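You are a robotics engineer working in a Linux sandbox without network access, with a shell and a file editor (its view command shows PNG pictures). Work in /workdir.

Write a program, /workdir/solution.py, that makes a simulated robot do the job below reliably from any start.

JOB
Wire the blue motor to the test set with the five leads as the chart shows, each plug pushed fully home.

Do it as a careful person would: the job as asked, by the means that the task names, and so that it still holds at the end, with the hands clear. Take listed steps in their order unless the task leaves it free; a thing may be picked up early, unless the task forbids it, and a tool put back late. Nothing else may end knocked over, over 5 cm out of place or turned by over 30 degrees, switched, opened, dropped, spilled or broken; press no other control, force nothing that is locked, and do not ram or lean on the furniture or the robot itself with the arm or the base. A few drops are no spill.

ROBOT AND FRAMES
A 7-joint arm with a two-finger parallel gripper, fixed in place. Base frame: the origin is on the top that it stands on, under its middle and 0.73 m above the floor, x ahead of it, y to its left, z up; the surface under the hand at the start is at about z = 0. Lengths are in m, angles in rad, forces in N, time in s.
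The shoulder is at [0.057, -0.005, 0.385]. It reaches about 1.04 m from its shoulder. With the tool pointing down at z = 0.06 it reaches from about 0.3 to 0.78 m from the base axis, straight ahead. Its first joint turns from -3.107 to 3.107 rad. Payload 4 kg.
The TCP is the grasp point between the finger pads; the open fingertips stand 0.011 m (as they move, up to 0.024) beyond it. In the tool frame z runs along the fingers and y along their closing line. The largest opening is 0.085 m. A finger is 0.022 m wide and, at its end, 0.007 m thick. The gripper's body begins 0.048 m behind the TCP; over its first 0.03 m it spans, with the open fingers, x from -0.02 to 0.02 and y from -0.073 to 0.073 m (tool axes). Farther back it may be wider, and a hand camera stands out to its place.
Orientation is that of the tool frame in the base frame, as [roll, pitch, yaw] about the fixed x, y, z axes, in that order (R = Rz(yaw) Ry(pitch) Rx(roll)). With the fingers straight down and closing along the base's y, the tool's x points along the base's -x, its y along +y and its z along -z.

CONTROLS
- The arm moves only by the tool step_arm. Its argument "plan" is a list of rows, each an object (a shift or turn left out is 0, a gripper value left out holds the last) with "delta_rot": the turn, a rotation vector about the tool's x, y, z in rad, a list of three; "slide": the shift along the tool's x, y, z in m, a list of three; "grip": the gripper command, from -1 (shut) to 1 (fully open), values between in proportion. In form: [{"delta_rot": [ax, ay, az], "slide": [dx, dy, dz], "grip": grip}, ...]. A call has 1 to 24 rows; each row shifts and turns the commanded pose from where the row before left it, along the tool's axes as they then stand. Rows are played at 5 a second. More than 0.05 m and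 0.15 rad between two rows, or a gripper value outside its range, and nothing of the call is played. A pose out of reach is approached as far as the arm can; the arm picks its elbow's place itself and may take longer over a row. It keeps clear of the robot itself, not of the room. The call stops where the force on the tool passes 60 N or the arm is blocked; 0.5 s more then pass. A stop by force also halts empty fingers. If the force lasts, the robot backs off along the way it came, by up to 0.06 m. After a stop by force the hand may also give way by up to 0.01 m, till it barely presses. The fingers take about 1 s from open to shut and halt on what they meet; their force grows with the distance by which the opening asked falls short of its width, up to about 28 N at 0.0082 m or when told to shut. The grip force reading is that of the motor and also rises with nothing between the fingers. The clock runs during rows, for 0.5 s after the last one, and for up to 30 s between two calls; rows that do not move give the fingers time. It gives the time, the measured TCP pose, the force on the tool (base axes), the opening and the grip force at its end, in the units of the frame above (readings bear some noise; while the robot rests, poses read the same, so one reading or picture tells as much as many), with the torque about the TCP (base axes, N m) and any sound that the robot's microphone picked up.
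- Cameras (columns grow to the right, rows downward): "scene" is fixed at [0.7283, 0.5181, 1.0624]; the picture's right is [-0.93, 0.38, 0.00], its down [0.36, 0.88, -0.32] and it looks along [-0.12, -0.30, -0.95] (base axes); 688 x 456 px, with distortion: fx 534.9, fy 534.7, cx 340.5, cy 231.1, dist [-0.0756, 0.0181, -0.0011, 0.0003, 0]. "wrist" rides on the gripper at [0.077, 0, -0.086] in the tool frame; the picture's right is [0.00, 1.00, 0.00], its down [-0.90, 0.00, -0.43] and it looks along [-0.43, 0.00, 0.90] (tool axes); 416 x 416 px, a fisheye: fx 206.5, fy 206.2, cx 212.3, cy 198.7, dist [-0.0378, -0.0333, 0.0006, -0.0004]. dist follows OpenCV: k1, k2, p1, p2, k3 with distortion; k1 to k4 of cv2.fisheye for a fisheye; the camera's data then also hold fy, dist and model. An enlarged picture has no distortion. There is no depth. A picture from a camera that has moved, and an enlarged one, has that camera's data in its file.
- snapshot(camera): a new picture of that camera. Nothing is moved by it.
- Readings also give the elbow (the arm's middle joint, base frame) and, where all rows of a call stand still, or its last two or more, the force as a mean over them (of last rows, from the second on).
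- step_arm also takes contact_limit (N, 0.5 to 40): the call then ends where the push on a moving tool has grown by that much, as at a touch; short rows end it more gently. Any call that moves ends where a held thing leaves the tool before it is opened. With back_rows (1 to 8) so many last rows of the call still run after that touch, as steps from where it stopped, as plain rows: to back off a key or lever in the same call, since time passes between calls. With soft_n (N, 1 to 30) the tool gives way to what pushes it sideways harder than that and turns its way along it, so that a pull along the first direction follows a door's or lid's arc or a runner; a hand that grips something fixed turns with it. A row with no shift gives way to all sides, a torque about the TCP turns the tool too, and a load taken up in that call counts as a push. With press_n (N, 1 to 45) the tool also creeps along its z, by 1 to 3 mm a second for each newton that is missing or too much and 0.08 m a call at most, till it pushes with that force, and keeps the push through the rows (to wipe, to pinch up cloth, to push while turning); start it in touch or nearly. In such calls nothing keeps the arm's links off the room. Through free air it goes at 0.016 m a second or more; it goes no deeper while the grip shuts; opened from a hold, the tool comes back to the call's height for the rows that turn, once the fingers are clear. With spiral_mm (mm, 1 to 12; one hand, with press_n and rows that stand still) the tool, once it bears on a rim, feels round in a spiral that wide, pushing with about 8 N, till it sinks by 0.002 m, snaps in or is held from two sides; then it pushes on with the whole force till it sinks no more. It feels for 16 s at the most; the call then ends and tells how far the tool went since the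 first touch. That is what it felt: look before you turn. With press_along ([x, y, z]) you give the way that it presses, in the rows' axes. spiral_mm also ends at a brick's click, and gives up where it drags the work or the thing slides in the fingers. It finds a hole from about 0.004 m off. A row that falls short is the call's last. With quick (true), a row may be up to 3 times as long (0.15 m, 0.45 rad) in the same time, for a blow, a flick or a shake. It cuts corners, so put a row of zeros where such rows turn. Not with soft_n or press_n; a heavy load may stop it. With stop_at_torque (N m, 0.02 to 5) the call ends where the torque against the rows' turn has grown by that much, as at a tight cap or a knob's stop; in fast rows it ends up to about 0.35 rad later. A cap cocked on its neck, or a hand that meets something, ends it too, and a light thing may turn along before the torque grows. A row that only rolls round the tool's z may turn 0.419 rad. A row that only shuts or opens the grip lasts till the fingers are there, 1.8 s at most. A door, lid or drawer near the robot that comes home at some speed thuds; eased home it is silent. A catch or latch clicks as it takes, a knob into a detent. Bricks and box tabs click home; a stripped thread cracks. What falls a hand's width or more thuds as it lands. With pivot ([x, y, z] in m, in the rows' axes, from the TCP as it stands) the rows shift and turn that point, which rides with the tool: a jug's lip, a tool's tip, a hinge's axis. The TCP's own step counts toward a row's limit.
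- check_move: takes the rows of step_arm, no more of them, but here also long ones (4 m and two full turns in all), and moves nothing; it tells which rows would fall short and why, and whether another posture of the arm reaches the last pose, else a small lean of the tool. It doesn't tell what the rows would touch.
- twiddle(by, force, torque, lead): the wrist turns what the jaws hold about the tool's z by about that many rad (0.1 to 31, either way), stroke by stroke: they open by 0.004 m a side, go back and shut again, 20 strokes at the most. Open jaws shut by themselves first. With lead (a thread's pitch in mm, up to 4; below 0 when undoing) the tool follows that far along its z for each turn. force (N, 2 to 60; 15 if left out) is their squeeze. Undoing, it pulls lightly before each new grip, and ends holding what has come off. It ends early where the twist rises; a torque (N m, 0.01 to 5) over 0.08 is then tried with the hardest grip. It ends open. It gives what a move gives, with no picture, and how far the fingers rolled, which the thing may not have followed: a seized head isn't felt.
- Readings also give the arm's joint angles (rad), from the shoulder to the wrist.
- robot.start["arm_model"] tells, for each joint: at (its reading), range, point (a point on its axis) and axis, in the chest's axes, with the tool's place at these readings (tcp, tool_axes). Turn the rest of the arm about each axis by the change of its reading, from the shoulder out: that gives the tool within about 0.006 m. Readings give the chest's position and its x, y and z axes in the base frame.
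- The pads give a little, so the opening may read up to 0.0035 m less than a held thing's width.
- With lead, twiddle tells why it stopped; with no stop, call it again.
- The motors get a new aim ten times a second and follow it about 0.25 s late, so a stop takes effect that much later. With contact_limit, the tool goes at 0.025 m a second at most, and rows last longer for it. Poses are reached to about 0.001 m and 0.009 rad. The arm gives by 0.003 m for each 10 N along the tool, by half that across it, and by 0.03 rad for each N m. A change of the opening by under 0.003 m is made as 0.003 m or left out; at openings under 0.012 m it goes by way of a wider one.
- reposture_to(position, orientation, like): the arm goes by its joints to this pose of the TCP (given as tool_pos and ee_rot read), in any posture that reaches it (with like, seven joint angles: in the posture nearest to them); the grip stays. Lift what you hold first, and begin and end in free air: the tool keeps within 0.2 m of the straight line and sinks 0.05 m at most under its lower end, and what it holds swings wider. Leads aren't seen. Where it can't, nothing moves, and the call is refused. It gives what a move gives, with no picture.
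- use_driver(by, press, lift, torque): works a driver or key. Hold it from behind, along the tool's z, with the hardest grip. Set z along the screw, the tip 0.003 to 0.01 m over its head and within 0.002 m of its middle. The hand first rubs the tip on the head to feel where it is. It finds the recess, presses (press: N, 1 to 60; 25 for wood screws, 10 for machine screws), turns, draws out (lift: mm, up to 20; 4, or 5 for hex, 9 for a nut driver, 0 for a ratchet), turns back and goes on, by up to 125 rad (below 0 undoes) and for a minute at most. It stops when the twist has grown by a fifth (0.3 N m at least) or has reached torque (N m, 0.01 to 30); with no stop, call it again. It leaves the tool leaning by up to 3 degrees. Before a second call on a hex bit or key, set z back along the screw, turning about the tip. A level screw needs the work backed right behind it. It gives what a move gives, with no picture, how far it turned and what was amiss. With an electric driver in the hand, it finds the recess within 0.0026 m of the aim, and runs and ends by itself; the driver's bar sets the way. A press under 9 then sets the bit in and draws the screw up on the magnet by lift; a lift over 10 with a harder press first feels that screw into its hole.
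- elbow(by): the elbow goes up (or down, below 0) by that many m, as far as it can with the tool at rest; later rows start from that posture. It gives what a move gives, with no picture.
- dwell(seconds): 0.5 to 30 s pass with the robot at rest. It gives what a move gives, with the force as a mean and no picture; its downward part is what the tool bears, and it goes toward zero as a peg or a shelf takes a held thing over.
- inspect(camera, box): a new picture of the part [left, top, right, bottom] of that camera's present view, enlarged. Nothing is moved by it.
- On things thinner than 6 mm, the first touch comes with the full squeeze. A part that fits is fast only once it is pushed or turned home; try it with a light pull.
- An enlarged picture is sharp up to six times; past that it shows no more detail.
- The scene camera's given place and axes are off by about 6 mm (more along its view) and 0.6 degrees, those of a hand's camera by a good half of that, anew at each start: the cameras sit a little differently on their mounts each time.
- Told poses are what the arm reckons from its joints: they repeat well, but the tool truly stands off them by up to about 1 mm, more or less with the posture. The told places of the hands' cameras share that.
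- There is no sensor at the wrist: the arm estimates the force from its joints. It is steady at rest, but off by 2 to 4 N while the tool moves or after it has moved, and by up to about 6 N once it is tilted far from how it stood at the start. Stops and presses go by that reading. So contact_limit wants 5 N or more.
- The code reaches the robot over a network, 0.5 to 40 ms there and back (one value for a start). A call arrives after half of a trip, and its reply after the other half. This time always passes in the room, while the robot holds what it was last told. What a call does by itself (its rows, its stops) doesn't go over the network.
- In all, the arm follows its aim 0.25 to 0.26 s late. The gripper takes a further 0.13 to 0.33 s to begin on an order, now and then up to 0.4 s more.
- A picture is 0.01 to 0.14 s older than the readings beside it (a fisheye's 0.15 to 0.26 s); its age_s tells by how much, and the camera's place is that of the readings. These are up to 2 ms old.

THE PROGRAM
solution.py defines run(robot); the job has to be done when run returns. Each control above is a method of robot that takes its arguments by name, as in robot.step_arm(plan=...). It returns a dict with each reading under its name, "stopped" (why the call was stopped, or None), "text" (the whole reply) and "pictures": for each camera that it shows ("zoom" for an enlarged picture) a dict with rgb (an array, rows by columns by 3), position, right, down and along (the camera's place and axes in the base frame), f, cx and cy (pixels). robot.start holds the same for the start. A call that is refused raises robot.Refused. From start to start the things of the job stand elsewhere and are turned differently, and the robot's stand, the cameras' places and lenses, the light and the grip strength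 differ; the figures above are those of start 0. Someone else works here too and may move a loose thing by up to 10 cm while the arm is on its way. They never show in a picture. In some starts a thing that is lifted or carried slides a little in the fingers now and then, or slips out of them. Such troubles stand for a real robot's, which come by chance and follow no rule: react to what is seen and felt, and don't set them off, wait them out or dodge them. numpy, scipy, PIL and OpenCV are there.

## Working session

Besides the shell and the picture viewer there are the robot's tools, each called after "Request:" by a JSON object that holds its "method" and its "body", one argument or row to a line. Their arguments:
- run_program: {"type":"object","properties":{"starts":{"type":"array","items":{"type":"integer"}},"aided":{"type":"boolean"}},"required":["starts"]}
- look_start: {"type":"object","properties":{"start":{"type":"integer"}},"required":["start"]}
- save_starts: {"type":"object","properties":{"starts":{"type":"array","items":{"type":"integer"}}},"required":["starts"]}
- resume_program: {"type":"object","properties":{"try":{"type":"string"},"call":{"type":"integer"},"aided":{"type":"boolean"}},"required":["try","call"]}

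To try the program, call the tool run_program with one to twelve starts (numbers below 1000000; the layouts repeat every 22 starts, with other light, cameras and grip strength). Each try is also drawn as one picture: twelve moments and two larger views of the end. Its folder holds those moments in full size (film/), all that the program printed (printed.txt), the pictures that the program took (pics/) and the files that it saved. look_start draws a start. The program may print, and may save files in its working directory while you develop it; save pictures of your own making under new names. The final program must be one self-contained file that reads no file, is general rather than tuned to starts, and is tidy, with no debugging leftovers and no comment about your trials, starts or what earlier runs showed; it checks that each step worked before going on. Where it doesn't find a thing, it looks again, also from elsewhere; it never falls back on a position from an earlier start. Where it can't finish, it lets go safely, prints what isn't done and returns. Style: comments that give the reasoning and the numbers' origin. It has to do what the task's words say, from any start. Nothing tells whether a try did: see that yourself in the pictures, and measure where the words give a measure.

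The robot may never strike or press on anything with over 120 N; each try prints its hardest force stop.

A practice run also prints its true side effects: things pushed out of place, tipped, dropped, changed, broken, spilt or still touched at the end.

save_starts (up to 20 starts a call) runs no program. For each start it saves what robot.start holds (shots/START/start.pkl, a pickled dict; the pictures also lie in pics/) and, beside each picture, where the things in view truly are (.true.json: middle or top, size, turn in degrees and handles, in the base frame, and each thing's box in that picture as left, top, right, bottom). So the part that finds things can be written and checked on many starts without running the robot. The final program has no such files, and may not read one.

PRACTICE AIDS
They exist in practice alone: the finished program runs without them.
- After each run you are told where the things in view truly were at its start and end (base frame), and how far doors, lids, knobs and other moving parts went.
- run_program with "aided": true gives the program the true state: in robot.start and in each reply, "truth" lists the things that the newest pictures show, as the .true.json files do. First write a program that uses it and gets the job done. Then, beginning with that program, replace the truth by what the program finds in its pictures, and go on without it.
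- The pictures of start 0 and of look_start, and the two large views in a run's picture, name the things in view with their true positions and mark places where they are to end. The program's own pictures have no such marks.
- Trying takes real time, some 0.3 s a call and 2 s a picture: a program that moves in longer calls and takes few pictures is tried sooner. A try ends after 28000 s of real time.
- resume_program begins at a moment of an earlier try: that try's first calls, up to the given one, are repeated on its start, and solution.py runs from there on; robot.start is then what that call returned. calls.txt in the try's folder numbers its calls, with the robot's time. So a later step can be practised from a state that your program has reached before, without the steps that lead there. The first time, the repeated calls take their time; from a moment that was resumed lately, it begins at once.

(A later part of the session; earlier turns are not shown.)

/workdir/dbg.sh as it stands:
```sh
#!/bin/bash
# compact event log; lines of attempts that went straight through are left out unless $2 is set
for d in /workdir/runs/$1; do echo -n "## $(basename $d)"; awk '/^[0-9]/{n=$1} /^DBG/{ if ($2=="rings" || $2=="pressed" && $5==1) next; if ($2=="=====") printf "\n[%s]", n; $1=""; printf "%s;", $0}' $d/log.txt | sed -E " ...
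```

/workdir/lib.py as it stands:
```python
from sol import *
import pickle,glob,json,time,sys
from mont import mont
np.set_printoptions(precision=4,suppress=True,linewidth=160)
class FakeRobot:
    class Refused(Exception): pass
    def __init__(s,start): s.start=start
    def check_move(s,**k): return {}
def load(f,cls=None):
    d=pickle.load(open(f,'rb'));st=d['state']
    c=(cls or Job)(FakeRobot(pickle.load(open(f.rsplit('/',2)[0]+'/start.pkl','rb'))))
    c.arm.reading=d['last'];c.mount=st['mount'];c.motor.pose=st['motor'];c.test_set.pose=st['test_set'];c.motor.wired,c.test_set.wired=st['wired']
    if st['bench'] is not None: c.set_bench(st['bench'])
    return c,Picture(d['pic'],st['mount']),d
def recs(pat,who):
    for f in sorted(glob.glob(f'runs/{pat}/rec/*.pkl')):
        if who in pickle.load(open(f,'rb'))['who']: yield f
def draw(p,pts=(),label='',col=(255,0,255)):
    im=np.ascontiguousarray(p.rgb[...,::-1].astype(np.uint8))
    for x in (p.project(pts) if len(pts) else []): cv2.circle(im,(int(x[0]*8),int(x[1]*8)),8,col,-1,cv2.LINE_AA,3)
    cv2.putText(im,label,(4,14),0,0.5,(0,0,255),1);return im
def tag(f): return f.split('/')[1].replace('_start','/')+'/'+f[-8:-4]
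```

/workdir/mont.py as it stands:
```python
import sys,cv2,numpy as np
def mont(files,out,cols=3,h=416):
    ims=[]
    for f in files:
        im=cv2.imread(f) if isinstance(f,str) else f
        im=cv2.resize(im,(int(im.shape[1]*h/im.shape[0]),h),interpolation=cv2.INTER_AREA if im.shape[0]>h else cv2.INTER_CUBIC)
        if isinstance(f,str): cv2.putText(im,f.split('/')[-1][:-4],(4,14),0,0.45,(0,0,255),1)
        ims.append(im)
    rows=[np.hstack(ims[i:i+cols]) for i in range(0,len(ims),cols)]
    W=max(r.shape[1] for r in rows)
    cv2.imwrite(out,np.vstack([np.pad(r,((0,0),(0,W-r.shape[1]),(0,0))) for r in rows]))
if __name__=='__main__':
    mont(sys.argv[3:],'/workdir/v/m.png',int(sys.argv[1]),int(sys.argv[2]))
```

```bash
cd /workdir; cat src/d_job.py; cat exp.py trap.py
```

```text
# ---------------------------------------------------------------- the workplace

CRUISE_Z = 0.25         # the lowest point of the hand passes over seated cables at this height
CAMERA_TILT = rad(25.5)  # the camera looks this far off the tool's z, toward the fingers


def aloft(pose):
    return shifted(pose, UP * max(0.0, CRUISE_Z - apply(pose, hand_points(0.02))[:, 2].min()))


def view_pose(target, distance, side, tilt, aim):
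    """The tool pose that shows the target `aim` above the picture's middle, clear of the fingers."""
    rotation = hand_rotation(side, tilt)
    ray = np.array([np.sin(aim - CAMERA_TILT), 0, np.cos(aim - CAMERA_TILT)])
    return frame(target - rotation @ (CAMERA_AT + distance * ray), rotation)


class Cell:
    """What is known of the workplace, and the ways to look at it."""

    def __init__(self, robot):
        self.robot, self.arm = robot, Arm(robot)
        self.motor, self.test_set = new_motor(), new_test_set()
        self.devices = (self.motor, self.test_set)
        self.mount = np.eye(4)
        self.lens = robot.start["pictures"]["wrist"]
        self.bench = None       # frame on the front edge, level with the test set: x along it, y outward
        self.backdrop = []
        self.overview, self.loose = None, []

    def obstacles(self):
        boxes = STAND + self.backdrop
        for device in self.devices:
            if device.pose is not None:
                boxes = boxes + device.boxes() + device.plug_boxes()
        return boxes

    def set_bench(self, edge):
        """Lay the bench frame on that edge, and keep the arm off the chart and the wall."""
        self.bench = edge
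        # The chart (0.42 m wide, 0.265 m high) stands behind the test set's right half, 0.40 m or more
        # from the edge, and leans back by 33 degrees.
        chart = Box(self.bench @ frame((0, -0.40, 0), turn([rad(33), 0, 0])), (-0.24, -0.1, 0), (0.38, 0, 0.32))
        # The bench is 0.70 m deep.  The elbow is 0.02 m thicker than the links, and strays by 0.04 m.
        self.arm.wall = Box(self.bench, (-2, -2, -1), (2, -0.64, 2))
        self.backdrop = [chart, self.arm.wall]

    def on_bench(self, points):
        """Points in the bench frame."""
        return apply(inverse(self.bench), points)

    def snapshot(self):
        return Picture(self.robot.snapshot(camera="wrist")["pictures"]["wrist"], self.mount)

    def enlarge(self, points):
        """An enlarged picture of the part of the wrist camera's view that holds the points."""
        # The camera's told place rides with the tool, so the lens's first picture tells the box.
        lens = Picture(self.lens, self.mount)
        lens.pose = self.arm.pose @ frame(CAMERA_AT, turn([0, -CAMERA_TILT, 0]) @ turn(UP * np.pi / 2)) @ self.mount
        # Beyond 125 px from the middle an undistorted picture spends its pixels on the rim.
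        pixels = np.clip(lens.project(points), lens.centre - 125, lens.centre + 125)
        middle = (pixels.min(0) + pixels.max(0)) / 2
        half = max(np.ptp(pixels, axis=0).max() / 2, 35)       # six times is the sharpest
        middle = np.clip(middle, lens.centre - 125 + half, lens.centre + 125 - half)
        box = np.round(np.r_[middle - half, middle + half]).astype(int).tolist()
        return Picture(self.robot.inspect(camera="wrist", box=box)["pictures"]["zoom"], self.mount)

    def rise(self):
        above = aloft(self.arm.pose)
        if apart(self.arm.pose, above)[0] > 0.005:
            self.arm.attempt([above])

    def go_to(self, poses):
        """Take the hand to the first of the poses that it can get to from above."""
        self.rise()
        boxes = self.obstacles() + [BENCH]
        for pose in poses:
            way = [aloft(pose), pose]
            if hand_clearance(boxes, in_steps(way[0], way), self.arm.gap).min() < 0.012:
                continue
            if self.arm.travel(way, boxes):
                self.arm.move([pose])
                self.arm.rest()
                return True
        return False

    def look_down(self, target, distance, side, aim=rad(15)):
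        """Put the camera over the target, with its side as near to `side` as the arm allows."""
        return self.go_to(view_pose(target, distance, side + rad(swing), CAMERA_TILT - aim + rad(lean), aim)
                          for lean in (0, 20, -20) for swing in (0, 45, -45, 90, -90, 180))

    def spot(self, device, picture, centre, reach):
        """Take the device's rough pose from a wide picture, if it shows there."""
        score, pose = match_panel(picture, device, centre, reach, rad(np.arange(-180, 180, 6)))
        # A panel in full view correlates by 0.6 to 0.8, other things by 0.45 at most.
        if score > 0.5:
            device.pose = match_panel(picture, device, pose[:3, 3], 0.02,
                                      bearing(pose[:3, 0]) + rad(np.arange(-6, 6.1, 1.5)))[1]
        return score > 0.5

    def first_views(self):
        """The pictures of the start, then new ones toward the left, away from the wall."""
        yield from (Picture(self.robot.start["pictures"][camera], np.eye(4)) for camera in ("scene", "wrist"))
        for toward, radius in ((15, 0.5), (40, 0.45), (15, 0.35), (25, 0.65)):
            self.look_down(apply(flat_frame(0, 0, 0.1, rad(toward)), (radius, 0, 0)), 0.37, rad(toward))
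            yield self.snapshot()

    def find_devices(self):
        """Rough poses of the bench's edge and of both devices."""
        for count, picture in enumerate(self.first_views()):
            found = [device for device in self.devices
                     if device.pose is not None or self.spot(device, picture, np.array([0.45, 0.1, 0.1]), 0.4)]
            if len(found) == 2 or found and count:
                break
        else:
            raise Trouble("neither the motor nor the test set is to be seen")
        # They stand in a row along the bench, 0.28 m apart and some 0.3 m from its edge.
        row = flat_frame(*found[-1].pose[:2, 3], 0.0, bearing(sum(device.pose[:3, 0] for device in found)))
        row = row @ frame((0.28 * (found[-1] is self.motor), 0, 0))
        if len(found) == 2:
            row = flat_frame(*row[:3, 3], bearing(self.test_set.pose[:3, 3] - self.motor.pose[:3, 3] + 0.4 * row[:3, 0]))
        self.take_edge(Picture(self.robot.start["pictures"]["scene"], np.eye(4)), row @ frame((0, 0.3, 0)))
        for device in self.devices:
            if device.pose is None:
                device.pose = row @ frame((-0.28 * (device is self.motor), 0, device.height))
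            self.locate(device)

    def locate(self, device):
        """Look from above for a device within 0.15 m of where it is thought to be."""
        for u, v, side in ((0, 0, 0), (0, 0.05, -90), (0.08, 0.05, 45), (-0.08, 0.05, -45)):
            if (self.look_down(apply(device.pose, (u, v, 0)), 0.3, bearing(self.bench[:3, 0]) + rad(side))
                    and self.spot(device, self.snapshot(), device.pose[:3, 3], 0.15)):
                return
        raise Trouble(f"the {device.name} is not to be seen")

    def take_edge(self, picture, guess):
        contrast, edge = find_edge(picture, guess)
        edge = edge if contrast > 0.3 else guess      # the true edge has 0.45 or more
        self.set_bench(edge @ frame((apply(inverse(edge), guess[:3, 3])[0], 0, 0)))

    def read_rings(self, device, reach, names):
        """An enlarged picture of those sockets, and the rings found in it."""
        around = np.vstack([plane_grid(device.socket(name), *[0.01 + reach] * 3).reshape(-1, 3) for name in names])
        picture = self.enlarge(around)
        return picture, find_rings(picture, device, names, reach)

    def face(self, device, side, tilt):
        """Point the camera at a device's sockets from that side of it, with the hand at that tilt (degrees)."""
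        middle = apply(device.pose, (*np.mean(list(device.sockets.values()), axis=0), 0))
        side = bearing(device.pose[:3, 0]) + rad(side)
        return self.go_to(view_pose(middle, 0.21, side + rad(swing), rad(tilt), rad(10)) for swing in (0, 30, -30))

    def sight(self, device, side, tilt):
        """Fit a device to its free rings.  Returns the picture, the device and the rings; None if they don't show."""
        free = device.free_sockets()
        if not self.face(device, side, tilt):
            return None
        picture, rings = self.read_rings(device, 0.012, free)
        if len(rings) < max(1, len(free) - 1):
            return None
        pose, misfit = fit_panel(picture, device, rings, np.array([0.01, 0.01, 0.001, 0.005, 0.005, 0.1]))
        if misfit > 0.0004:
            return None
        device.pose = pose
        return picture, device, rings

    def survey(self):
        """Find both devices, measure the camera's mount on their rings, and then the bench's edge."""
        self.find_devices()
        # Views from several sides and slants tell a shifted camera from a shifted device.
        views = [(self.test_set, 0, 20), (self.test_set, -90, -25), (self.test_set, -90, 20),
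                 (self.motor, -90, -25), (self.motor, 0, 20), (self.motor, 90, 20), (self.motor, -90, 40)]
        sightings = list(filter(None, itertools.starmap(self.sight, views)))
        if any(sum(seen is device for _, seen, _ in sightings) < 2 for device in self.devices):
            raise Trouble("too few good views of the sockets")
        self.mount, poses = calibrate(sightings)
        for device, pose in poses.items():
            device.pose = pose
        # The scene camera puts the edge up to 0.025 m off, and plugs lie as near to it as that.
        if self.look_down(apply(self.bench, (-0.15, -0.1, 0)), 0.45, bearing(self.bench[:3, 1]), aim=0.0):
            self.take_edge(self.snapshot(), self.bench)

    def find_again(self, device):
        """Bring the pose of a device up to date; it keeps the old one if nothing better is seen."""
        device.may_have_moved, known = False, device.pose
        with contextlib.suppress(Trouble):
            self.locate(device)
        distance, angle = apart(known, device.pose)
        if distance < 0.006 and angle < rad(4):     # within the error of a wide picture
            device.pose = known
        return self.sight(device, -90, -25) or self.sight(device, -90, 20)

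    def check_sockets(self, device):
        """Strike off the sockets that have lost their plug."""
        if device.wired and (self.face(device, -90, -25) or self.face(device, -90, -10)):
            for name, rays in self.read_rings(device, 0.003, list(device.wired))[1].items():
                if len(rays) >= 44:     # of 48; seen aslant, a plug hides a quarter of its ring
                    del device.wired[name]

    def bench_view(self, picture, centre, radius):
        return BenchView(picture, centre, radius, self.bench, self.obstacles() + finger_boxes(self.arm.pose, self.arm.gap))

    def lookouts(self, device):
        """Places (u, v, camera side) in the bench frame to look down on, the device's own end first."""
        motor = self.on_bench(self.motor.pose[:3, 3])[0]
        ends = [(motor - 0.13, -0.13, np.pi), (0.14, -0.13, 0.0)]
        own, other = ends if device is self.motor else ends[::-1]
        return [own, (motor / 2, -0.17, -np.pi / 2), (own[0], -0.27, own[2]), other, (motor / 2, -0.05, own[2])]

    def overlook(self, u, v, side):
        """Look down on that part of the bench, and note the loose plugs there."""
        centre = apply(self.bench, (u, v, 0))
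        if not self.look_down(centre, 0.38, bearing(self.bench[:3, 0]) + side):
            return []
        self.overview = self.bench_view(self.snapshot(), centre, 0.36)
        self.loose = self.overview.plugs()
        return self.loose

    def close_view(self, plug):
        around = plane_grid(frame(plug.middle), 0.045, 0.045, 0.045).reshape(-1, 3)
        return self.bench_view(self.enlarge(around), plug.middle, 0.06)

    def look_closer(self, plug):
        """The plug as an enlarged picture shows it, or None if there is none after all."""
        view = self.close_view(plug)
        seen = view.plug_near(plug.colour, plug.middle)
        if seen.likeness < 0.35 or not view.sees(seen.middle):
            return None
        pose = view.pin_first(plug.colour, fit_outline(view.picture, seen.pose, is_rough=True))
        return Plug(plug.colour, fit_outline(view.picture, pose), seen.likeness, view)

    def look_along(self, plug):
        """The pieces of a plug's cable, from an enlarged picture in which the fingers hide none of it."""
        middle = apply(plug.pose, (0, 0, -0.13))
        if not self.look_down(middle, 0.36, bearing(-self.bench[:3, 1])):
            return []
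        picture = self.enlarge(plane_grid(frame(middle), 0.13, 0.13, 0.13).reshape(-1, 3))
        return list(self.bench_view(picture, middle, 0.13).cable(plug))

    def find_plug(self, colour, device):
        for u, v, side in self.lookouts(device):
            centre = apply(self.bench, (u, v, 0))
            plugs = [plug for plug in self.overlook(u, v, side) if plug.colour == colour]
            # Sure ones first, and of a lead's two plugs the nearer.
            for plug in sorted(plugs, key=lambda plug: np.linalg.norm(plug.middle - centre) + (plug.likeness < 0.55)):
                camera = self.overview.picture
                if np.abs(camera.project(plug.middle) - camera.centre).max() > 100:
                    self.look_down(plug.middle, 0.38, bearing(self.bench[:3, 0]) + side)
                seen = self.look_closer(plug)
                if seen:
                    self.loose = [other for other in self.loose if other is not plug]
                    return seen
        raise OutOfReach(f"no loose {colour} plug is to be seen")
from sol import *
from rec import *
import glob,json
np.set_printoptions(precision=4,suppress=True,linewidth=200)
def shot(c,centre,half=.25):
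    p=Picture(c.robot.start['pictures']['scene'],np.eye(4))
    px=p.project(centre+np.array([(x,y,z) for x in(-half,half) for y in(-.14,.14) for z in(0,.1)]))
    lo=np.maximum(px.min(0),0);hi=np.minimum(px.max(0),(687,455))
    c.robot.inspect(camera='scene',box=np.r_[lo,hi].astype(int).tolist())
class W(Job):
    def debug(s,tag,*a):
        a=list(a)
        if len(a)>1 and getattr(a[-1],'shape',0)==(4,4):
            if tag=='over': d=(inverse(a[-2])@a[-1])[:3,3]
            else: d=a[-1][:3,3]-a[-2][:3,3]
            a[-2:]=[np.round(d*1000,1)]
        if a and isinstance(a[0],dict): a[0]=[round(float(v),3) for v in a[0].values()]
        out('DBG',tag,*a)
        if tag=='=====' and s.robot.n>s.cut: raise Cut()
    cut=1100
class Cut(Exception): pass
def resumed(rb,run,n,cls=W):
    rb.start=pickle.load(open(f'/workdir/runs/{run}/start.pkl','rb'));now=rb.last;rb.n=n
    pickle.dump(rb.start,open('start.pkl','wb'))
    f=[f for f in sorted(glob.glob(f'/workdir/runs/{run}/rec/*.pkl')) if int(f[-8:-4])>n][0];st=pickle.load(open(f,'rb'))['state']
    c=cls(rb);c.arm.reading=now;c.mount=st['mount'];c.motor.pose=st['motor'];c.test_set.pose=st['test_set'];c.motor.wired,c.test_set.wired=st['wired'];c.set_bench(st['bench']);rb.job=c
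    return c
def run(robot):
    rb=Rec(robot);c=None
    try:
        if robot.start['time_s']>0:
            import res;res.go(rb)
        else:
            c=W(rb);rb.job=c;n=int(os.getcwd().split('start')[-1])
            if n%22==13:
                import trap;trap.go(c,n)
            else: c.work()
    except Cut: pass
    finally:
        c=rb.job;out('DBG ===== END',len(c.motor.wired)+len(c.test_set.wired),'t',rb.last['time_s'],'real',round(time.time()-rb.t0))
from sol import *
from rec import out
def shot(c,dev,half=.2):
    p=Picture(c.robot.start['pictures']['scene'],np.eye(4))
    px=p.project(apply(dev.pose,[(x,y,z) for x in(-half,half) for y in(-.14,.14) for z in(-dev.height,0)]))
    lo=np.maximum(px.min(0),0);hi=np.minimum(px.max(0),(687,455))
    c.robot.inspect(camera='scene',box=np.r_[lo,hi].astype(int).tolist())
def about(pose,point,vec):
    return pose@frame(point)@frame(rotation=turn(vec))@frame(-np.array(point))@inverse(pose)
def shaft_ways(c,roll,swing,pitch=rad(13)):
    M=c.motor.pose
    R=turn(M[:3,0]*roll)@hand_rotation(bearing(-M[:3,0]),0)
    g=frame(apply(M,(-.100,0,-.0785))-R@(0,0,.004),R)
    foot=(.052,0,-.138);heel=(.105,0,-.133)
    def at(p,s):
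        A=about(M,foot,(0,min(p,rad(5.4)),0));M1=A@M
        B=about(M1,heel,(0,max(0,p-rad(5.4)),0));H=apply(M1,heel)
        return about(frame(),H,UP*s)@B@A@g
    up=[at(p,0) for p in np.linspace(0,pitch,5)[1:]]
    sw=[at(pitch,s) for s in np.linspace(0,swing,6)[1:]]
    dn=[at(p,swing) for p in np.linspace(pitch,0,5)[1:]]
    P=apply(about(frame(),apply(M,heel),UP*swing)@M,(.034,0,0))
    back=[about(frame(),P,-UP*s)@dn[-1] for s in np.linspace(0,swing,6)[1:]]
    return g,up,sw,dn,back
def finish(c,dev):
    c.rise();c.look_down(dev.pose[:3,3]+c.bench[:3,1]*.1,.35,bearing(c.bench[:3,1]));c.snapshot();shot(c,dev,.3)
def lift(c,roll,swing):
    arm=c.arm;g,up,sw,dn,back=shaft_ways(c,roll,swing)
    pre=g@frame((0,0,-.045));way=[aloft(pre),pre,g]+up+sw+dn+back
    ok=arm.travel(way,STAND+c.backdrop+[BENCH]);out('DBG travel',ok)
    if not ok: return
    arm.open_to(.03);arm.move([pre]);arm.rest();c.snapshot()
    arm.attempt([g],step=.005,contact_limit=10);arm.settle_at(g);arm.open_to(0);arm.rest()
    for name,w in(('up',up),('swing',sw),('down',dn),('back',back)):
        for p in w:
            ok=arm.attempt([p],step=.004,angle=.03)
            out('DBG',name,'' if ok else 'STOP',np.round((arm.pose[:3,3]-p[:3,3])*1000).astype(int),np.round(arm.force).astype(int),round(arm.gap*1000,1))
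            if not ok or arm.gap<.008: break
        shot(c,c.motor)
        if not ok or arm.gap<.008: break
    arm.open_to(.03);arm.attempt([arm.pose@frame((0,0,-.04))]);finish(c,c.motor)
def haul(c,plug,dev,pts,limit,lay=False):
    """pts: where the held plug goes, in dev's frame at bench level"""
    arm=c.arm;T=dev.pose@frame((0,0,-dev.height));why=[];arm.open_to(.02)
    for grip,piece,back in itertools.islice(c.holds(plug),14):
        down=c.descent(grip,piece.pose)[0];g=down[-1];off=g[:3,3]-piece.pose[:3,3]
        for yaw,tip in ([(0,0),(-20,0)] if lay else [(y,t) for t in (0,40) for y in (0,40,-40,80)]):
            way=[shifted(g,UP*.012)]
            for i,p in enumerate(pts):
                part=(i+1)/len(pts);R=turn(UP*rad(yaw)*part)@turn(-piece.pose[:3,1]*rad(-tip)*part)
                way.append(frame(apply(T,p)+R@off+UP*.004*(not lay),R@g[:3,:3]))
            cl=hand_clearance(c.obstacles(),in_steps(way[0],way),.013).min();m=arm.best_merit(down+way,c.obstacles()+[BENCH]) if cl>.002 else None
            why.append((round(cl,3),m and round(m,2)))
            if m and m>.1 and arm.travel(down+way,c.obstacles()+[BENCH]): break
        else: continue
        break
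    else:
        out('DBG no haul',str(why[:16]).replace('np.float64',''));return False
    out('DBG hold',np.round(list(vars(grip).values()),2),back,yaw,tip)
    c.pick_up((piece if back else c.look_again(plug,grip)).pose,grip);c.trail+=way
    if lay:
        arm.attempt(way[:-1],step=.01,contact_limit=15);c.lower(way[-1]);c.let_go();return True
    k=0;F=0
    for p in in_steps(arm.pose,way,step=.02 if F<5 else .01,angle=.2):
        ok=arm.attempt([p],step=.005);F=np.linalg.norm(arm.force)
        if F>5: out('DBG pull',(apply(inverse(T),arm.pose[:3,3]-R@off)*100).round().astype(int),int(F),round(arm.gap*1000,1));k+=1
        if F>5 and k%2: shot(c,dev,.3)
        if not ok or F>limit or arm.gap<.002: break
    out('DBG ended',ok,int(F),arm.gap)
    shot(c,dev,.3);c.recover();return True
def shove(c,u,d):
    arm=c.arm;T=c.test_set.pose@frame((0,0,-.07));arm.open_to(0)
    for side in (90,0,180,-90):
      for tilt in (0,15,30):
        R=turn(T[:3,1]*-rad(tilt))@turn(T[:3,0]*rad(-20))@hand_rotation(bearing(T[:3,0])+rad(side),0)
        at=lambda v,z=.045:frame(apply(T,(u,v,z))-R@(0,0,TIP_Z),R)
        way=[aloft(at(.10)),at(.10),at(.08-d)]
        if arm.travel(way,STAND+[arm.wall,BENCH]): break
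      else: continue
      break
    out('DBG shove',side,tilt);arm.move(way[1:2])
    for v in np.arange(.08,.08-d,-.015):
        ok=arm.attempt([at(v)],step=.004);out('DBG v',round(v,3),ok,np.round(arm.force).astype(int))
        if not ok or np.linalg.norm(arm.force)>40: break
    arm.attempt([at(v+.02)]);c.rise()
def go(c,n):
    c.survey();c.measure_edge();go2(c,n)
def go2(c,n):
    if n%22==13:
        c.look_down(c.test_set.pose[:3,3]+c.bench[:3,0]*.1,.35,bearing(c.bench[:3,1]));c.snapshot();shot(c,c.test_set,.3)
        shove(c,{35:.10,57:.03}[n],{35:.075,57:.06}[n])
        c.look_down(c.test_set.pose[:3,3]+c.bench[:3,0]*.1,.35,bearing(c.bench[:3,1]));c.snapshot();shot(c,c.test_set,.3)
    elif n in(29,54,37): c.arm.open_to(.02);lift(c,rad(-55),rad(35))
    else:
        shot(c,c.motor)
        plug=c.find_plug('black',c.motor);u=apply(inverse(c.motor.pose),plug.pose[:3,3])
        out('DBG near plug',u.round(3))
        haul(c,plug,c.motor,[(u[0]+.03,.06,.025),(u[0]+.03,.085,.0065)],20,lay=True);c.rise()
        plug=c.find_plug('black',c.test_set);shot(c,c.motor)
        haul(c,plug,c.motor,[(.38,.13,.08),(.36,.18,.22),(.32,.2,.38),(.28,.2,.53)],12);finish(c,c.motor)
```

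```bash
cd /workdir; ./dbg.sh '032_*' | sed -E 's/ stage[^;]*;//g' | cut -c1-230 | awk '/^## 032_start30/{skip=1} /^## /&&!/start30/{skip=0} !skip'
```

```text
## 032_start27
[86] black set; rough[.12,-.18]; slip .9; over 6.0 5.1; hop .6; hop .4; hop 1.5; hop .4; hop .5; hop .6; hop 4.8; push T -15.1;
[315] green set; rear 25.0; over -2.7 5.8; hop 5.6; push T -11.8;
[365] green motor; rear 25.0; over -.2 5.9; hop 5.8; push T -16.9;
[631] END 10 t 918.6 real 984;
## 032_start52
[310] green set; rear 25.0; over -.2 6.6; hop 5.4; push T -11.5;
[466] blue motor; rough[-.44,-.23];
[496] blue motor; rear 25.0; over -3.2 5.8; hop 5.5; push T -11.7;
[588] red motor; rough[-.31,-.1]; slip -3.0; slip -3.9; slip -5.4; slip -5.9; slip -5.1; !! the cable keeps drawing the plug out of the pads;
[653] red motor; rough[-.34,-.09]; slip -3.7; slip -4.7; slip -5.3; slip -4.4; slip -4.5; !! the cable keeps drawing the plug out of the pads;
[711] red motor; rough[-.33,-.08]; slip -.3; over -14.3 3.6; hop 3.1; push F -.4; circle F -6.5; circle F -7.0; circle F -8.3; drawn T [-.4,2.3,1.1] .0132; over -17.9 3.7; !! the plug has slid in the fingers;
[827] END 10 t 1208.3 real 1498;
## 032_start54
[85] turn 48.0 [.3768 .1943 .1377]; lift 48.0 56.0; set down [6.3,-2.3,8.0] .0104;
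[124] turn -2.0 [.4221 .121 .1375];
[124] black set; rake -.0009 [.13,-.19];
[202] black motor; noroute [(1,0,88,14)]; rough[-.43,-.28];
[280] turn -50.0 [.4218 .1209 .1377]; lift -50.0 56.0; set down [11.6,10.6,-11.1] .0104;
[323] turn -3.0 [.3825 .1957 .1379];
[574] blue motor; rear 25.0; over -.2 6.1; hop 6.0; push T -13.0;
[713] END 10 t 995.1 real 1034;
## 032_start59
[89] turn 48.0 [.3843 .1358 .1381]; lift 48.0 55.0; set down [-9.0,-.4,7.4] .0106;
[126] turn -1.0 [.4214 .0601 .1378];
[246] turn -49.0 [.4211 .0598 .1378]; lift -49.0 55.0; set down [8.2,5.8,-17.9] .0106;
[287] turn -2.0 [.384 .1371 .1378];
[431] green motor; rear 25.0; over -.0 5.7; hop 7.1; push T -10.1;
[514] blue motor; rear 25.0; over -.3 5.4; hop 6.1; push T -11.4;
[554] red set; rough[.0,-.18];
[586] red set; rough[.04,-.12];
[620] red set; rough[.07,-.11];
[655] red set; rough[.07,-.11];
[694] red set; rough[.09,-.1];
[729] red set; rough[.09,-.1];
[767] red set; rough[.09,-.11];
[920] END 10 t 1477.6 real 1749;
## 032_start74
[85] black set; rough[.22,-.21]; slip -1.6; !! the arm stopped: stopped in row 7: the held thing left the tool;
[167] black motor; rough[-.4,-.2];
[335] green set; rear 25.0; over 1.9 6.5; hop 5.8; push T -11.3;
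[602] red motor; noroute [(1,0,1000,18)]; rough[-.33,-.22]; slip -2.4; over -15.6 2.4; !! the plug has slid in the fingers;
[661] red motor; !! the fingers landed on something;
[694] red motor; !! the fingers landed on something;
[732] red motor; !! the fingers landed on something;
[830] END 10 t 1306.2 real 1412;
## 032_start76
[86] turn 48.0 [.3764 .1948 .1381]; lift 48.0 56.0; set down [-.9,4.8,6.5] .0104;
[125] turn -2.0 [.4206 .1226 .1379];
[125] black set; rake -.0016 [.12,-.19];
[208] black motor; noroute [(1,0,87,15)]; rough[-.44,-.28];
[283] turn -50.0 [.4204 .1225 .1382]; lift -50.0 56.0; set down [15.5,2.0,1.0] .0104;
[327] turn -.0 [.3819 .2001 .1382];
[587] blue motor; rear 15.0; over -.4 6.3; hop 5.7; push T -17.1;
[739] END 10 t 1083.5 real 1051;
## 032_start94
[90] black set; over -.2 6.1; hop 1.4; hop -.1; hop 5.1; push T -12.1;
[144] black motor; rough[-.39,-.16];
[177] black motor; rough[-.36,-.08]; !! the fingers landed on something;
[222] black motor; rough[-.38,-.07]; !! the fingers landed on something;
[254] black motor; rough[-.48,-.07];
[285] black motor; rear 25.0; over .0 6.1; hop 6.6; push T -11.2;
[429] green set; rear 25.0; over -.0 6.0; hop 5.7; push T -11.5;
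[532] blue set; rough[.11,-.15]; !! the fingers landed on something;
[679] red set; rear 25.0; over 4.5 5.7; hop 1.0; hop 1.2; hop 5.7; push T -13.1;
[804] END 10 t 1192.8 real 1130;
## 032_start97
[304] green set; rear 25.0; over 3.0 6.1; hop .6; hop .2; hop 5.2; push T -12.7;
[405] blue set; rough[.12,-.14]; !! the fingers landed on something;
[445] blue set; rough[.09,-.12]; slip -.8; !! the arm stopped: stopped in row 7: the held thing left the tool;
[475] blue set; rear 25.0; over -.0 6.0; hop 5.6; push T -12.6;
[608] red motor; over 8.3 4.2; hop 1.1; hop 1.0; hop 5.9; push T -17.0;
[678] END 10 t 996.3 real 969;
## 032_start98
[87] turn 48.0 [.3759 .1946 .1379]; lift 48.0 56.0; set down [-1.6,6.3,13.8] .0104;
[126] turn -1.0 [.4185 .1232 .1379];
[126] black set; rake -.0018 [.12,-.19];
[216] black motor; noroute [(1,0,87,14)]; rough[-.45,-.28]; slip 1.1; over -.3 6.4; hop 6.0; push T -11.0;
[273] turn -49.0 [.4181 .1233 .1377]; lift -49.0 55.0; set down [24.1,6.3,-7.9] .0104;
[316] turn -1.0 [.382 .2009 .1379];
[316] yellow set; over -.5 5.4; hop 1.6; hop -.3; hop 5.4; push T -11.5;
[426] green set; rough[.1,-.08]; !! the fingers landed on something;
[616] blue motor; rear 15.0; over 1.8 5.3; hop 6.2; push T -11.8;
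[774] END 10 t 1126.6 real 1103;
```

```bash
cd /workdir; cat t2.py pics.py; python pics.py 032/30 640 684 400
```

```text
# usage: t2.py run call... : the overview before the first close look after each call, rectified
from lib import *
ims=[];run=sys.argv[1].replace('/','_start')
for a in sys.argv[2:]:
    if '/' in a: run=a.replace('/','_start');continue
    ov=None
    for f in sorted(glob.glob(f'runs/{run}/rec/*.pkl')):
        if int(f[-8:-4])<=int(a): continue
        who=pickle.load(open(f,'rb'))['who']
        if 'overlook' in who: ov=f
        elif ov: break
    c,p,d=load(ov);eye=c.on_bench(p.pose[:3,3])
    g=plane_grid(c.bench@frame((eye[0],-.17,.004)),.3,.2,.0012)[::-1]
    im=np.ascontiguousarray(p.sample(g)[...,::-1].astype(np.uint8))
    cv2.putText(im,run[9:]+':'+ov[-8:-4],(4,14),0,.5,(0,0,255),1);ims.append(im)
mont(ims,'v/m.png',3,340)
# usage: pics.py run from to [h] : all recorded pictures between two calls
from lib import *
run=sys.argv[1].replace('/','_start');a,b=map(int,sys.argv[2:4]);ims=[]
for f in sorted(glob.glob(f'runs/{run}/rec/*.pkl')):
    if a<=int(f[-8:-4])<=b:
        c,p,d=load(f);ims.append(draw(p,label=f[-8:-4]+' '+'/'.join(d['who'].split('/')[-2:])))
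mont(ims,'v/m.png',4,int(sys.argv[4]) if len(sys.argv)>4 else 330)
```

View /workdir/v/m.png

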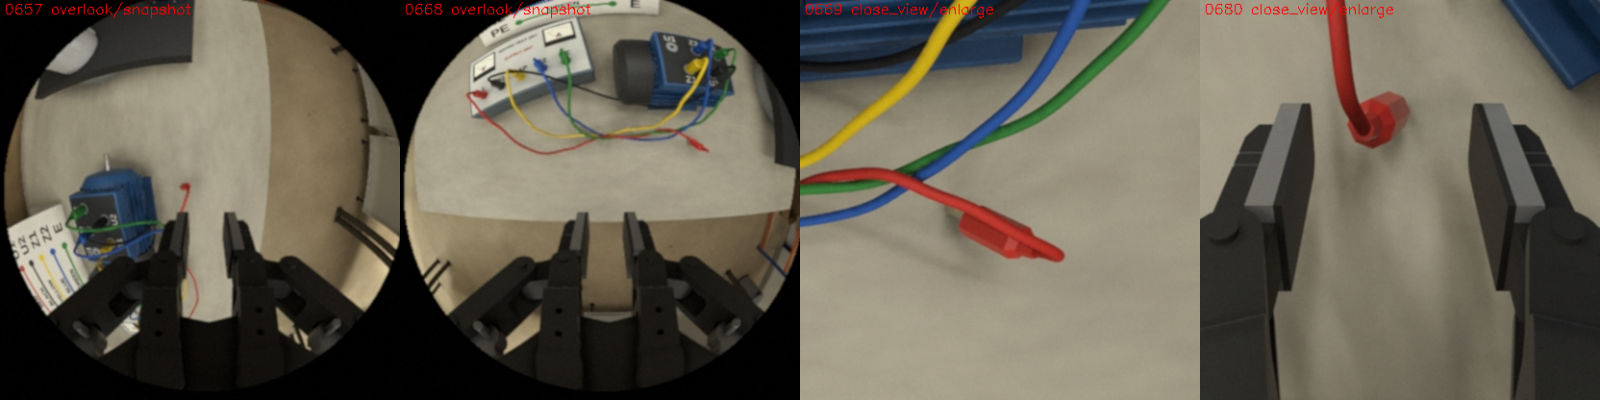

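```bash
cd /workdir; python t2.py 032/30 590 870 910 949 988 1099
```

```text
(no output)
```

View /workdir/v/m.png

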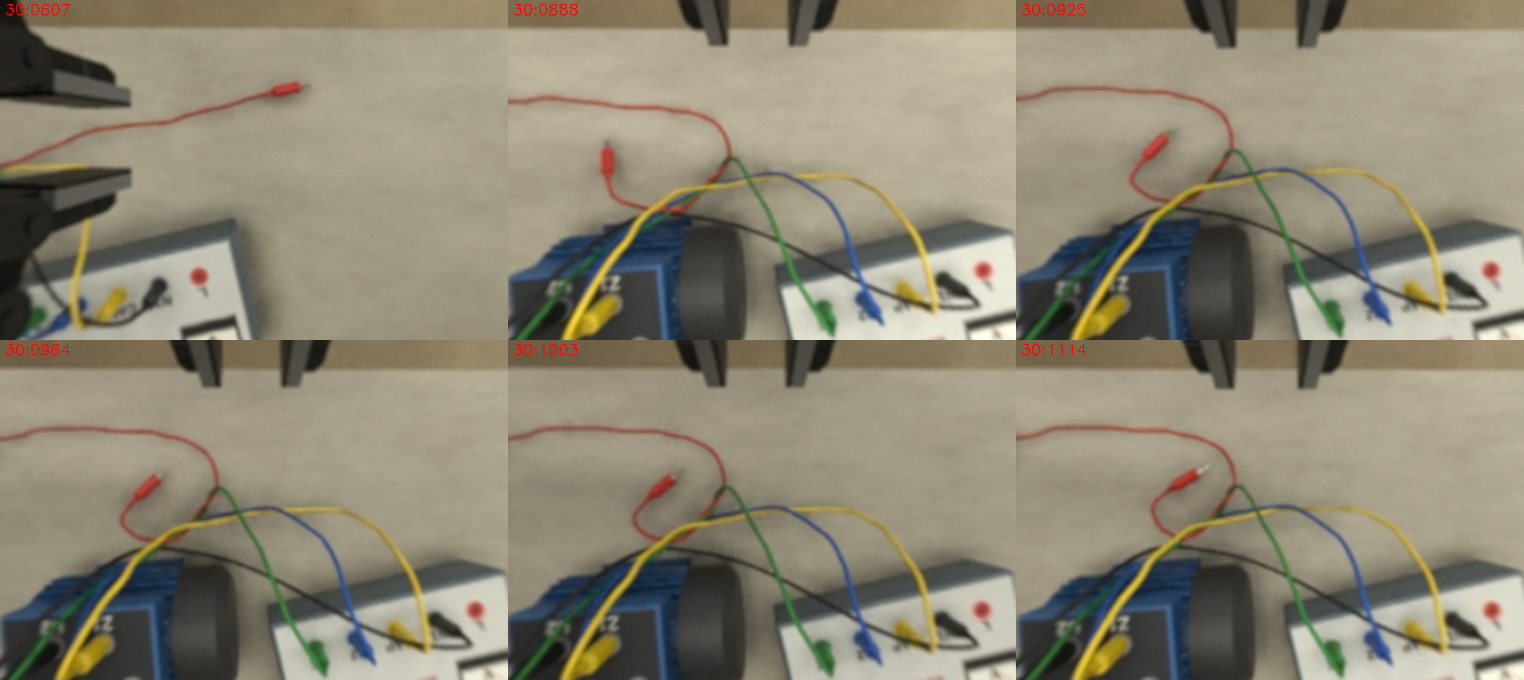

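```bash
cd /workdir; for f in $(grep -lE 'DBG (pull|shove)' runs/*_start{13,35,57,79}/log.txt 2>/dev/null); do echo "## $f"; grep -E 'DBG (pull|shove|v |hold|ended)' $f | sed 's/DBG //' | tr '\n' ';' | sed -E 's/ +/ /g' | cut -c1-900; echo; done; ls -d runs/*_start{13,35,57,79} 2>/dev/null; cat rec.py; cat res.py
```

```text
## runs/019_start35/log.txt
hold dict_values([0.015, 0.018, np.float64(0.6108652381980153), np.float64(0.20943951023931956), True, 0.0]) 0.0 0;pull [-10 14 19] 7 12.7;pull [-9 15 21] 13 12.7;pull [-8 15 22] 24 12.7;pull [-7 16 24] 26 12.7;pull [-6 16 24] 26 12.7;pull [-5 16 24] 13 12.7;ended False 13 0.0127;

## runs/021_start35/log.txt
shove 90 15;v 0.08 True [-1 3 -2];v 0.065 True [ 1 16 -2];v 0.05 True [ 14 21 -10];v 0.035 False [ 0 2 -2];

## runs/019_start57/log.txt
hold dict_values([0.015, 0.018, np.float64(0.6108652381980153), np.float64(0.20943951023931956), True, 0.0]) 0.0 0;pull [-7 22 13] 7 13.2;pull [-5 23 14] 11 12.7;pull [-4 23 15] 12 13.5;pull [-3 23 16] 18 13.2;pull [-2 23 14] 7 13.2;ended False 7 0.0132;

## runs/021_start57/log.txt
shove 90 0;v 0.08 True [-2 2 0];v 0.065 True [ 1 16 -2];v 0.05 True [11 30 -6];v 0.035 False [-1 3 -1];

## runs/019_start79/log.txt
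hold dict_values([0.015, 0.018, np.float64(0.3490658503988659), np.float64(0.0), False, 0.0]) 0.0 0;pull [17 5 7] 7 12.8;pull [17 6 8] 14 13.2;pull [16 7 7] 5 13.2;ended False 5 0.0132;

## runs/020_start79/log.txt
hold dict_values([0.0, 0.013, np.float64(0.3490658503988659), 0.0, False, 0.0]) 0.055600000000000004 40;pull [20 1 1] 8 2.7;pull [20 2 1] 13 2.7;pull [19 3 1] 16 2.7;pull [18 5 0] 17 2.7;ended False 3 0.0027;

runs/007_start13
runs/012_start13
runs/018_start35
runs/019_start35
runs/019_start57
runs/019_start79
runs/020_start35
runs/020_start79
runs/021_start35
runs/021_start57
"""Development only: a robot proxy that records calls, pictures and truth."""
import pickle, time, numpy as np, cv2, traceback, sys, os
KNOWN=('time_s','tool_pos','ee_rot','contact_force','wrist_torque','finger_gap','gripper_force','joint angles','elbow','chest position','chest axes',"joints allow a turn about the tool's z of",'mean force')
def out(*a):
    with open('log.txt','a') as f: print(*a,file=f)
class Rec:
    def __init__(s,robot,n0=0):
        s._r=robot;s.start=robot.start;s.Refused=robot.Refused;s.n=n0;s.last=robot.start;s.t0=time.time()
        os.makedirs('rec',exist_ok=True)
        pickle.dump(robot.start,open('start.pkl','wb'))
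        s.truth=robot.start.get('truth');s.job=None
    def __getattr__(s,name):
        f=getattr(s._r,name)
        def call(**k):
            s.n+=1
            who='/'.join(fr.name for fr in traceback.extract_stack()[:-1] if fr.filename.endswith('sol.py'))[-60:]
            try: r=f(**k)
            except s.Refused as e:
                out(s.n,name,'REFUSED',e,who);raise
            if r.get('truth'): s.truth=r['truth']
            if 'tool_pos' in r:
                s.last=r
                extra=[l[:80] for l in r['text'].split('\n') if l.split(':')[0] not in KNOWN]
                if name=='reposture_to': extra.append('like '+str(np.round(np.subtract(r['joint angles'],k['like']),2).tolist()))
                extra=[e for e in extra if not e.startswith(('hardest press','stops so far','mean force'))]
                out(s.n,name[:4],'t',r['time_s'],'p',r['tool_pos'],'F',r['contact_force'],'gap',r['finger_gap'],'q',np.round(r['joint angles'],1).tolist(),who.split('/',0)[0][-34:],extra or '')
            elif name=='check_move':
                if 'would fall short' in r['text']: out(s.n,'check',r['text'][:170],who[-30:])
            for cam,pic in r.get('pictures',{}).items():
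                st={}
                if s.job is not None:
                    st=dict(mount=s.job.mount,motor=s.job.motor.pose,test_set=s.job.test_set.pose,wired=(dict(s.job.motor.wired),dict(s.job.test_set.wired)),bench=s.job.bench)
                pickle.dump(dict(pic=pic,last={a:b for a,b in s.last.items() if a not in('pictures','truth')},truth=r.get('truth'),who=who,state=st),open(f'rec/{s.n:04d}.pkl','wb'))
                out(s.n,'pic',cam,'f',pic['f'],who[-40:])
            return r
        return call
from exp import *
class V(W):
    def carry(s,way):
        s.trail+=way
        for p in way:
            s.arm.move([p],step=.025,angle=.1);shot(s,s.arm.pose[:3,3]*(1,1,0),.16)
def go(rb):
    c=resumed(rb,'030_start76',530,V)
    c.trouble_in(c.connect,'green',c.test_set,'PE');c.rise();c.overlook(*c.lookouts(c.test_set)[1])
```

```bash
cd /workdir; sed -n 1,464p src/a_base.py | awk '/^class Arm:/,0'; grep -n "^def \|^class \|^[A-Z_, ]* = " src/a_base.py | cut -c1-170
```

```text
class Arm:
    """The robot's controls in terms of poses."""

    def __init__(self, robot):
        self.robot = robot
        self.reading = robot.start
        self.model = ArmModel(robot.start)
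        self.wall = None
        self.sounds = ""        # all that was heard since someone cleared it

    @property
    def pose(self):
        return frame(self.reading["tool_pos"], Rotation.from_euler("xyz", self.reading["ee_rot"]).as_matrix())

    @property
    def joints(self):
        return np.array([self.reading["joint angles"]])

    @property
    def gap(self):
        return self.reading["finger_gap"]

    @property
    def force(self):
        return np.array(self.reading["contact_force"])

    @staticmethod
    def rows(poses):
        steps = [inverse(a) @ b for a, b in zip(poses, poses[1:])]
        return [{"slide": step[:3, 3].tolist(), "delta_rot": rotvec(step[:3, :3]).tolist()} for step in steps]

    def play(self, rows, **options):
        """Play rows; False if the call was stopped."""
        self.reading = self.robot.step_arm(plan=rows, **options)
        self.sounds += "".join(line for line in self.reading["text"].splitlines() if line.startswith("heard"))
        return not self.reading["stopped"]

    def wall_room(self, poses):
        """The links' least distance from the wall, from here through the poses."""
        if self.wall is None:
            return np.inf
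        postures = [self.joints]
        for pose in poses:
            postures.append(self.model.solve(postures[-1], pose, 3)[0])
        return self.model.room(np.vstack(postures[1:]), [self.wall])[0].min()

    def attempt(self, way, step=0.04, angle=0.13, **options):
        """Go through the poses on straight lines; False if the arm was stopped on the way."""
        poses = in_steps(self.pose, way, step, angle)
        rows = self.rows([self.pose] + poses)
        while rows:
            # The arm picks its elbow's place itself, and the model foresees that (to 0.03 m)
            # only for some 0.2 m.  So it goes in parts, and the elbow is raised off the wall.
            count = min(24, round(0.2 / step))
            if self.wall_room(poses[:count]) < 0.0:
                with contextlib.suppress(self.robot.Refused):
                    self.reading = self.robot.elbow(by=0.15)
                if self.wall_room(poses[:count]) < min(-0.02, self.wall_room([self.pose]) - 0.002):
                    return False
            if not self.play(rows[:count], **options):
                return False
            rows, poses = rows[count:], poses[count:]
        return True

    def move(self, way, **options):
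        if not self.attempt(way, **options):
            raise Trouble(f"the arm stopped: {self.reading['stopped'] or 'its elbow is at the wall'}")
        distance, angle = apart(self.pose, way[-1])
        if distance > 0.008 or angle > 0.05:
            raise Trouble("the arm fell short")

    def settle_at(self, pose, within=0.0006):
        """Move, then take out what joint friction leaves (about 0.001 m)."""
        for _ in range(4):
            self.move([pose], step=0.02)
            if apart(self.pose, pose)[0] < within:
                break

    def reaches(self, way):
        """The robot's own verdict on a way from here; it knows its body better than the model."""
        return not self.robot.check_move(plan=self.rows([self.pose] + list(way))[:24]).get("would fall short")

    def open_to(self, gap):
        self.play([{"grip": 2 * gap / FULL_GAP - 1}])

    def rest(self, seconds=0.5):
        self.reading = self.robot.dwell(seconds=seconds)

    def swing(self, path):
        """Go by joints through the postures, in stages too short for the robot to take another way."""
        here = self.joints[0]
        for joints, following in zip(path, [*path[1:], np.inf]):
            if np.abs(following - here).max() > 0.9:
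                here = joints
                position, rotation = (part[0] for part in self.model.forward(joints[None])[:2])
                try:
                    self.reading = self.robot.reposture_to(
                        position=position.tolist(), orientation=Rotation.from_matrix(rotation).as_euler("xyz").tolist(),
                        like=joints.tolist())
                except self.robot.Refused:
                    return False
                if self.reading["stopped"]:
                    raise Trouble(f"the arm stopped: {self.reading['stopped']}")
        return True

    def swing_path(self, goal, boxes):
        """Postures from here to the goal that keep off everything, or None."""
        parts = np.linspace(0, 1, 25)[1:, None]
        # An arm that starts too near to something must still be able to leave.
        least = min(0.01, self.model.room(self.joints, boxes)[0][0] - 0.003)
        for lift in (0.0, 0.3, 0.6):        # of the shoulder, half way
            path = self.joints + parts * (goal - self.joints) - lift * np.sin(np.pi * parts) * np.eye(7)[1]
            poses = [frame(*pose) for pose in zip(*self.model.forward(path)[:2])]
            if (self.model.room(path, boxes)[0].min() > least
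                    and hand_clearance(boxes + [CABLE_ZONE], poses, self.gap).min() > 0.012):
                return path
        return None

    def best_merit(self, way, boxes):
        return self.model.follow(self.model.postures(way[0]), in_steps(way[0], way), boxes)[1].max(initial=-np.inf)

    def travel(self, way, boxes, least=0.0):
        """Go to way[0] in a posture that does all the rest with the `least` merit; False if there is none."""
        model, rest, there = self.model, in_steps(way[0], way), in_steps(self.pose, way[:1])
        straight, merit = model.follow(self.joints, there, boxes)
        if (merit[0] > 0.3 and model.follow(straight, rest, boxes)[1][0] > max(least, 0.6)
                and hand_clearance(boxes, there, self.gap).min() > 0.01 and self.reaches(way)):
            self.move(way[:1])
            if model.follow(self.joints, rest, boxes)[1][0] > max(least, 0.3):
                return True
        q = np.vstack([straight, model.postures(way[0])])
        merit = model.follow(q, rest, boxes)[1]
        if merit.max() <= least:
            return False
        # Among equals: the elbow high, and little way to go.
        liking = merit + 0.5 * model.forward(q)[2][:, 3, 2] - 0.03 * np.abs(q - self.joints).sum(1)
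        paths = (self.swing_path(q[i], boxes) for i in np.argsort(-liking)[:15] if merit[i] > least)
        for path in itertools.islice((path for path in paths if path is not None), 3):
            if self.swing(path) and self.reaches(way):
                self.move(way[:1])
                return True
        return False
19:UP = np.array([0.0, 0.0, 1.0])
24:CHART = {"black": ("N1", "U2"), "yellow": ("CAP", "Z1"), "green": ("PE", "E"),
29:MOTOR_SOCKETS = {"U1": (0.038, -0.018), "Z2": (0.0, -0.018), "E": (-0.038, -0.018),
31:SET_SOCKETS = {"L": (0.08, 0.037), "N1": (0.04, 0.037), "CAP": (0.0, 0.037),
33:MOTOR_HEIGHT, SET_HEIGHT = 0.138, 0.070
34:RING_RADIUS = 0.0085
37:PLUG_RADIUS, BODY, TAPER, PIN = 0.0065, 0.0296, 0.01, 0.017
38:CABLE_LENGTH, CABLE_RADIUS = 0.58, 0.002
42:TIP_Z, PAD_HALF, PAD_THICK = 0.024, 0.011, 0.007
43:CAMERA_AT = np.array([0.077, 0.0, -0.086])
44:FULL_GAP = 0.085
47:SLANT = rad(42)
50:class Trouble(Exception):
54:class OutOfReach(Trouble):
60:def turn(vector):
64:def rotvec(matrix):
68:def frame(position=(0, 0, 0), rotation=np.eye(3)):
74:def flat_frame(x, y, z, yaw):
78:def nudge(change):
83:def inverse(pose):
87:def apply(pose, points):
91:def shifted(pose, shift):
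95:def raised_to(pose, z):
99:def blend(a, b, part):
104:def apart(a, b):
109:def in_steps(start, way, step=0.04, angle=0.13):
119:def bearing(vector):
123:def wrap(angle):
127:def hand_rotation(side, tilt):
132:def lying_plug(x, y, yaw, z=PLUG_RADIUS):
140:def hand_points(gap):
167:class Box:
181:def finger_boxes(pose, gap):
190:def clearance(boxes, points):
194:def hand_clearance(boxes, poses, gap):
202:STAND = [Box(frame(), (-0.10, -0.135, 0.0), (0.135, 0.225, 0.105)),
204:BENCH = Box(frame(), (-2, -2, -1), (2, 2, 0))
205:CABLE_ZONE = Box(frame(), (-2, -2, -1), (2, 2, 0.215))     # seated cables arch up to here
208:class Device:
232:def new_motor():
241:def new_test_set():
247:class ArmModel:
323:class Arm:
```

```bash
cd /workdir; for r in 019_start35 019_start57 020_start79 021_start35 021_start57; do echo "# $r"; grep -B7 -A2 -E "DBG ended|DBG v 0.035" runs/$r/log.txt | grep -v " pic " | sed -E 's/ q \[[^]]*\]//' | cut -c1-210 | tail -7; done; ls runs/019_start35/rec | tail -12
```

```text
# 019_start35
DBG pull [-7 16 24] 26 12.7
143 step t 188.6 p [0.5682, 0.2995, 0.2671] F [-4.3, -1.9, -26.5] gap 0.0127 attempt/play 
DBG pull [-6 16 24] 26 12.7
145 step t 191.0 p [0.5741, 0.3013, 0.2655] F [-1.6, -0.6, -13.7] gap 0.0127 attempt/play ['stopped in row 7: the arm was blocked; the commanded pose is now the measured on']
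DBG pull [-5 16 24] 13 12.7
DBG ended False 13 0.0127
147 step t 196.4 p [0.573, 0.3017, 0.2813] F [-3.4, 0.5, -23.7] gap 0.0127 recover/attempt/play 
# 019_start57
DBG pull [-4 23 15] 12 13.5
129 step t 163.3 p [0.5984, 0.3757, 0.184] F [-10.1, -7.6, -13.2] gap 0.0132 attempt/play 
DBG pull [-3 23 16] 18 13.2
130 step t 165.6 p [0.607, 0.3743, 0.1702] F [-3.8, -4.0, -4.8] gap 0.0132 attempt/play ['stopped in row 6: the arm was blocked; the commanded pose is now the measured on']
DBG pull [-2 23 14] 7 13.2
DBG ended False 7 0.0132
133 step t 171.0 p [0.5037, 0.3582, 0.1282] F [1.4, -0.3, -0.6] gap 0.0132 recover/attempt/play 
# 020_start79
113 step t 124.3 p [0.8047, 0.1715, 0.0354] F [-14.6, -8.1, -3.1] gap 0.0027 attempt/play 
DBG pull [19  3  1] 16 2.7
115 step t 125.8 p [0.7984, 0.1868, 0.0336] F [-13.2, -11.1, -2.9] gap 0.0027 attempt/play 
DBG pull [18  5  0] 17 2.7
116 step t 127.9 p [0.7899, 0.2031, 0.0302] F [-1.7, -2.8, -1.2] gap 0.0027 attempt/play ['stopped in row 5: the arm was blocked (hand on something outside); the commanded']
DBG ended False 3 0.0027
118 step t 133.2 p [0.8095, 0.1458, 0.0395] F [-2.4, -0.3, -1.3] gap 0.0027 recover/attempt/play 
# 021_start35
DBG v 0.065 True [ 1 16 -2]
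94 step t 118.8 p [0.7152, 0.1983, 0.0728] F [13.5, 20.6, -10.3] gap 0.0 attempt/play 
DBG v 0.05 True [ 14  21 -10]
95 step t 120.9 p [0.7152, 0.1983, 0.0731] F [0.1, 1.8, -2.4] gap 0.0 attempt/play ['stopped in row 5: the arm was blocked (hand on something outside); the commanded']
DBG v 0.035 False [ 0  2 -2]
96 step t 121.6 p [0.7078, 0.2004, 0.0711] F [1.6, 0.3, -0.2] gap 0.0 attempt/play 
97 step t 123.1 p [0.7072, 0.2007, 0.2456] F [-0.1, -0.3, -1.1] gap 0.0 rise/attempt/play 
# 021_start57
DBG v 0.065 True [ 1 16 -2]
95 step t 116.6 p [0.6477, 0.2054, 0.0733] F [11.1, 29.5, -6.1] gap 0.0 attempt/play 
DBG v 0.05 True [11 30 -6]
96 step t 119.0 p [0.6483, 0.2054, 0.0733] F [-0.7, 3.4, -0.9] gap 0.0 attempt/play ['stopped in row 7: the arm was blocked (hand on something outside); the commanded']
DBG v 0.035 False [-1  3 -1]
97 step t 119.8 p [0.6456, 0.2065, 0.0736] F [5.3, 6.4, -0.9] gap 0.0 attempt/play 
98 step t 122.0 p [0.645, 0.2015, 0.2397] F [-1.1, 0.1, -0.4] gap 0.0 rise/attempt/play 
0082.pkl
0083.pkl
0090.pkl
0091.pkl
0101.pkl
0112.pkl
0138.pkl
0141.pkl
0144.pkl
0146.pkl
0158.pkl
0159.pkl
```

```bash
cd /workdir; python - <<'E'
from lib import *
ims=[]
for r,ns in(('019_start35',(90,138,144,146)),('021_start35',None),('021_start57',None)):
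    fs=sorted(glob.glob(f'runs/{r}/rec/*.pkl'))
    fs=[f for f in fs if int(f[-8:-4]) in ns] if ns else fs[-4:][1::2]
    for f in fs:
        d=pickle.load(open(f,'rb'));im=np.ascontiguousarray(d['pic']['rgb'][...,::-1]);cv2.putText(im,r+f[-8:-4],(4,24),0,.8,(0,0,255),2);ims.append(im)
mont(ims,'v/m.png',4,380)
E
```

```text
(no output)
```

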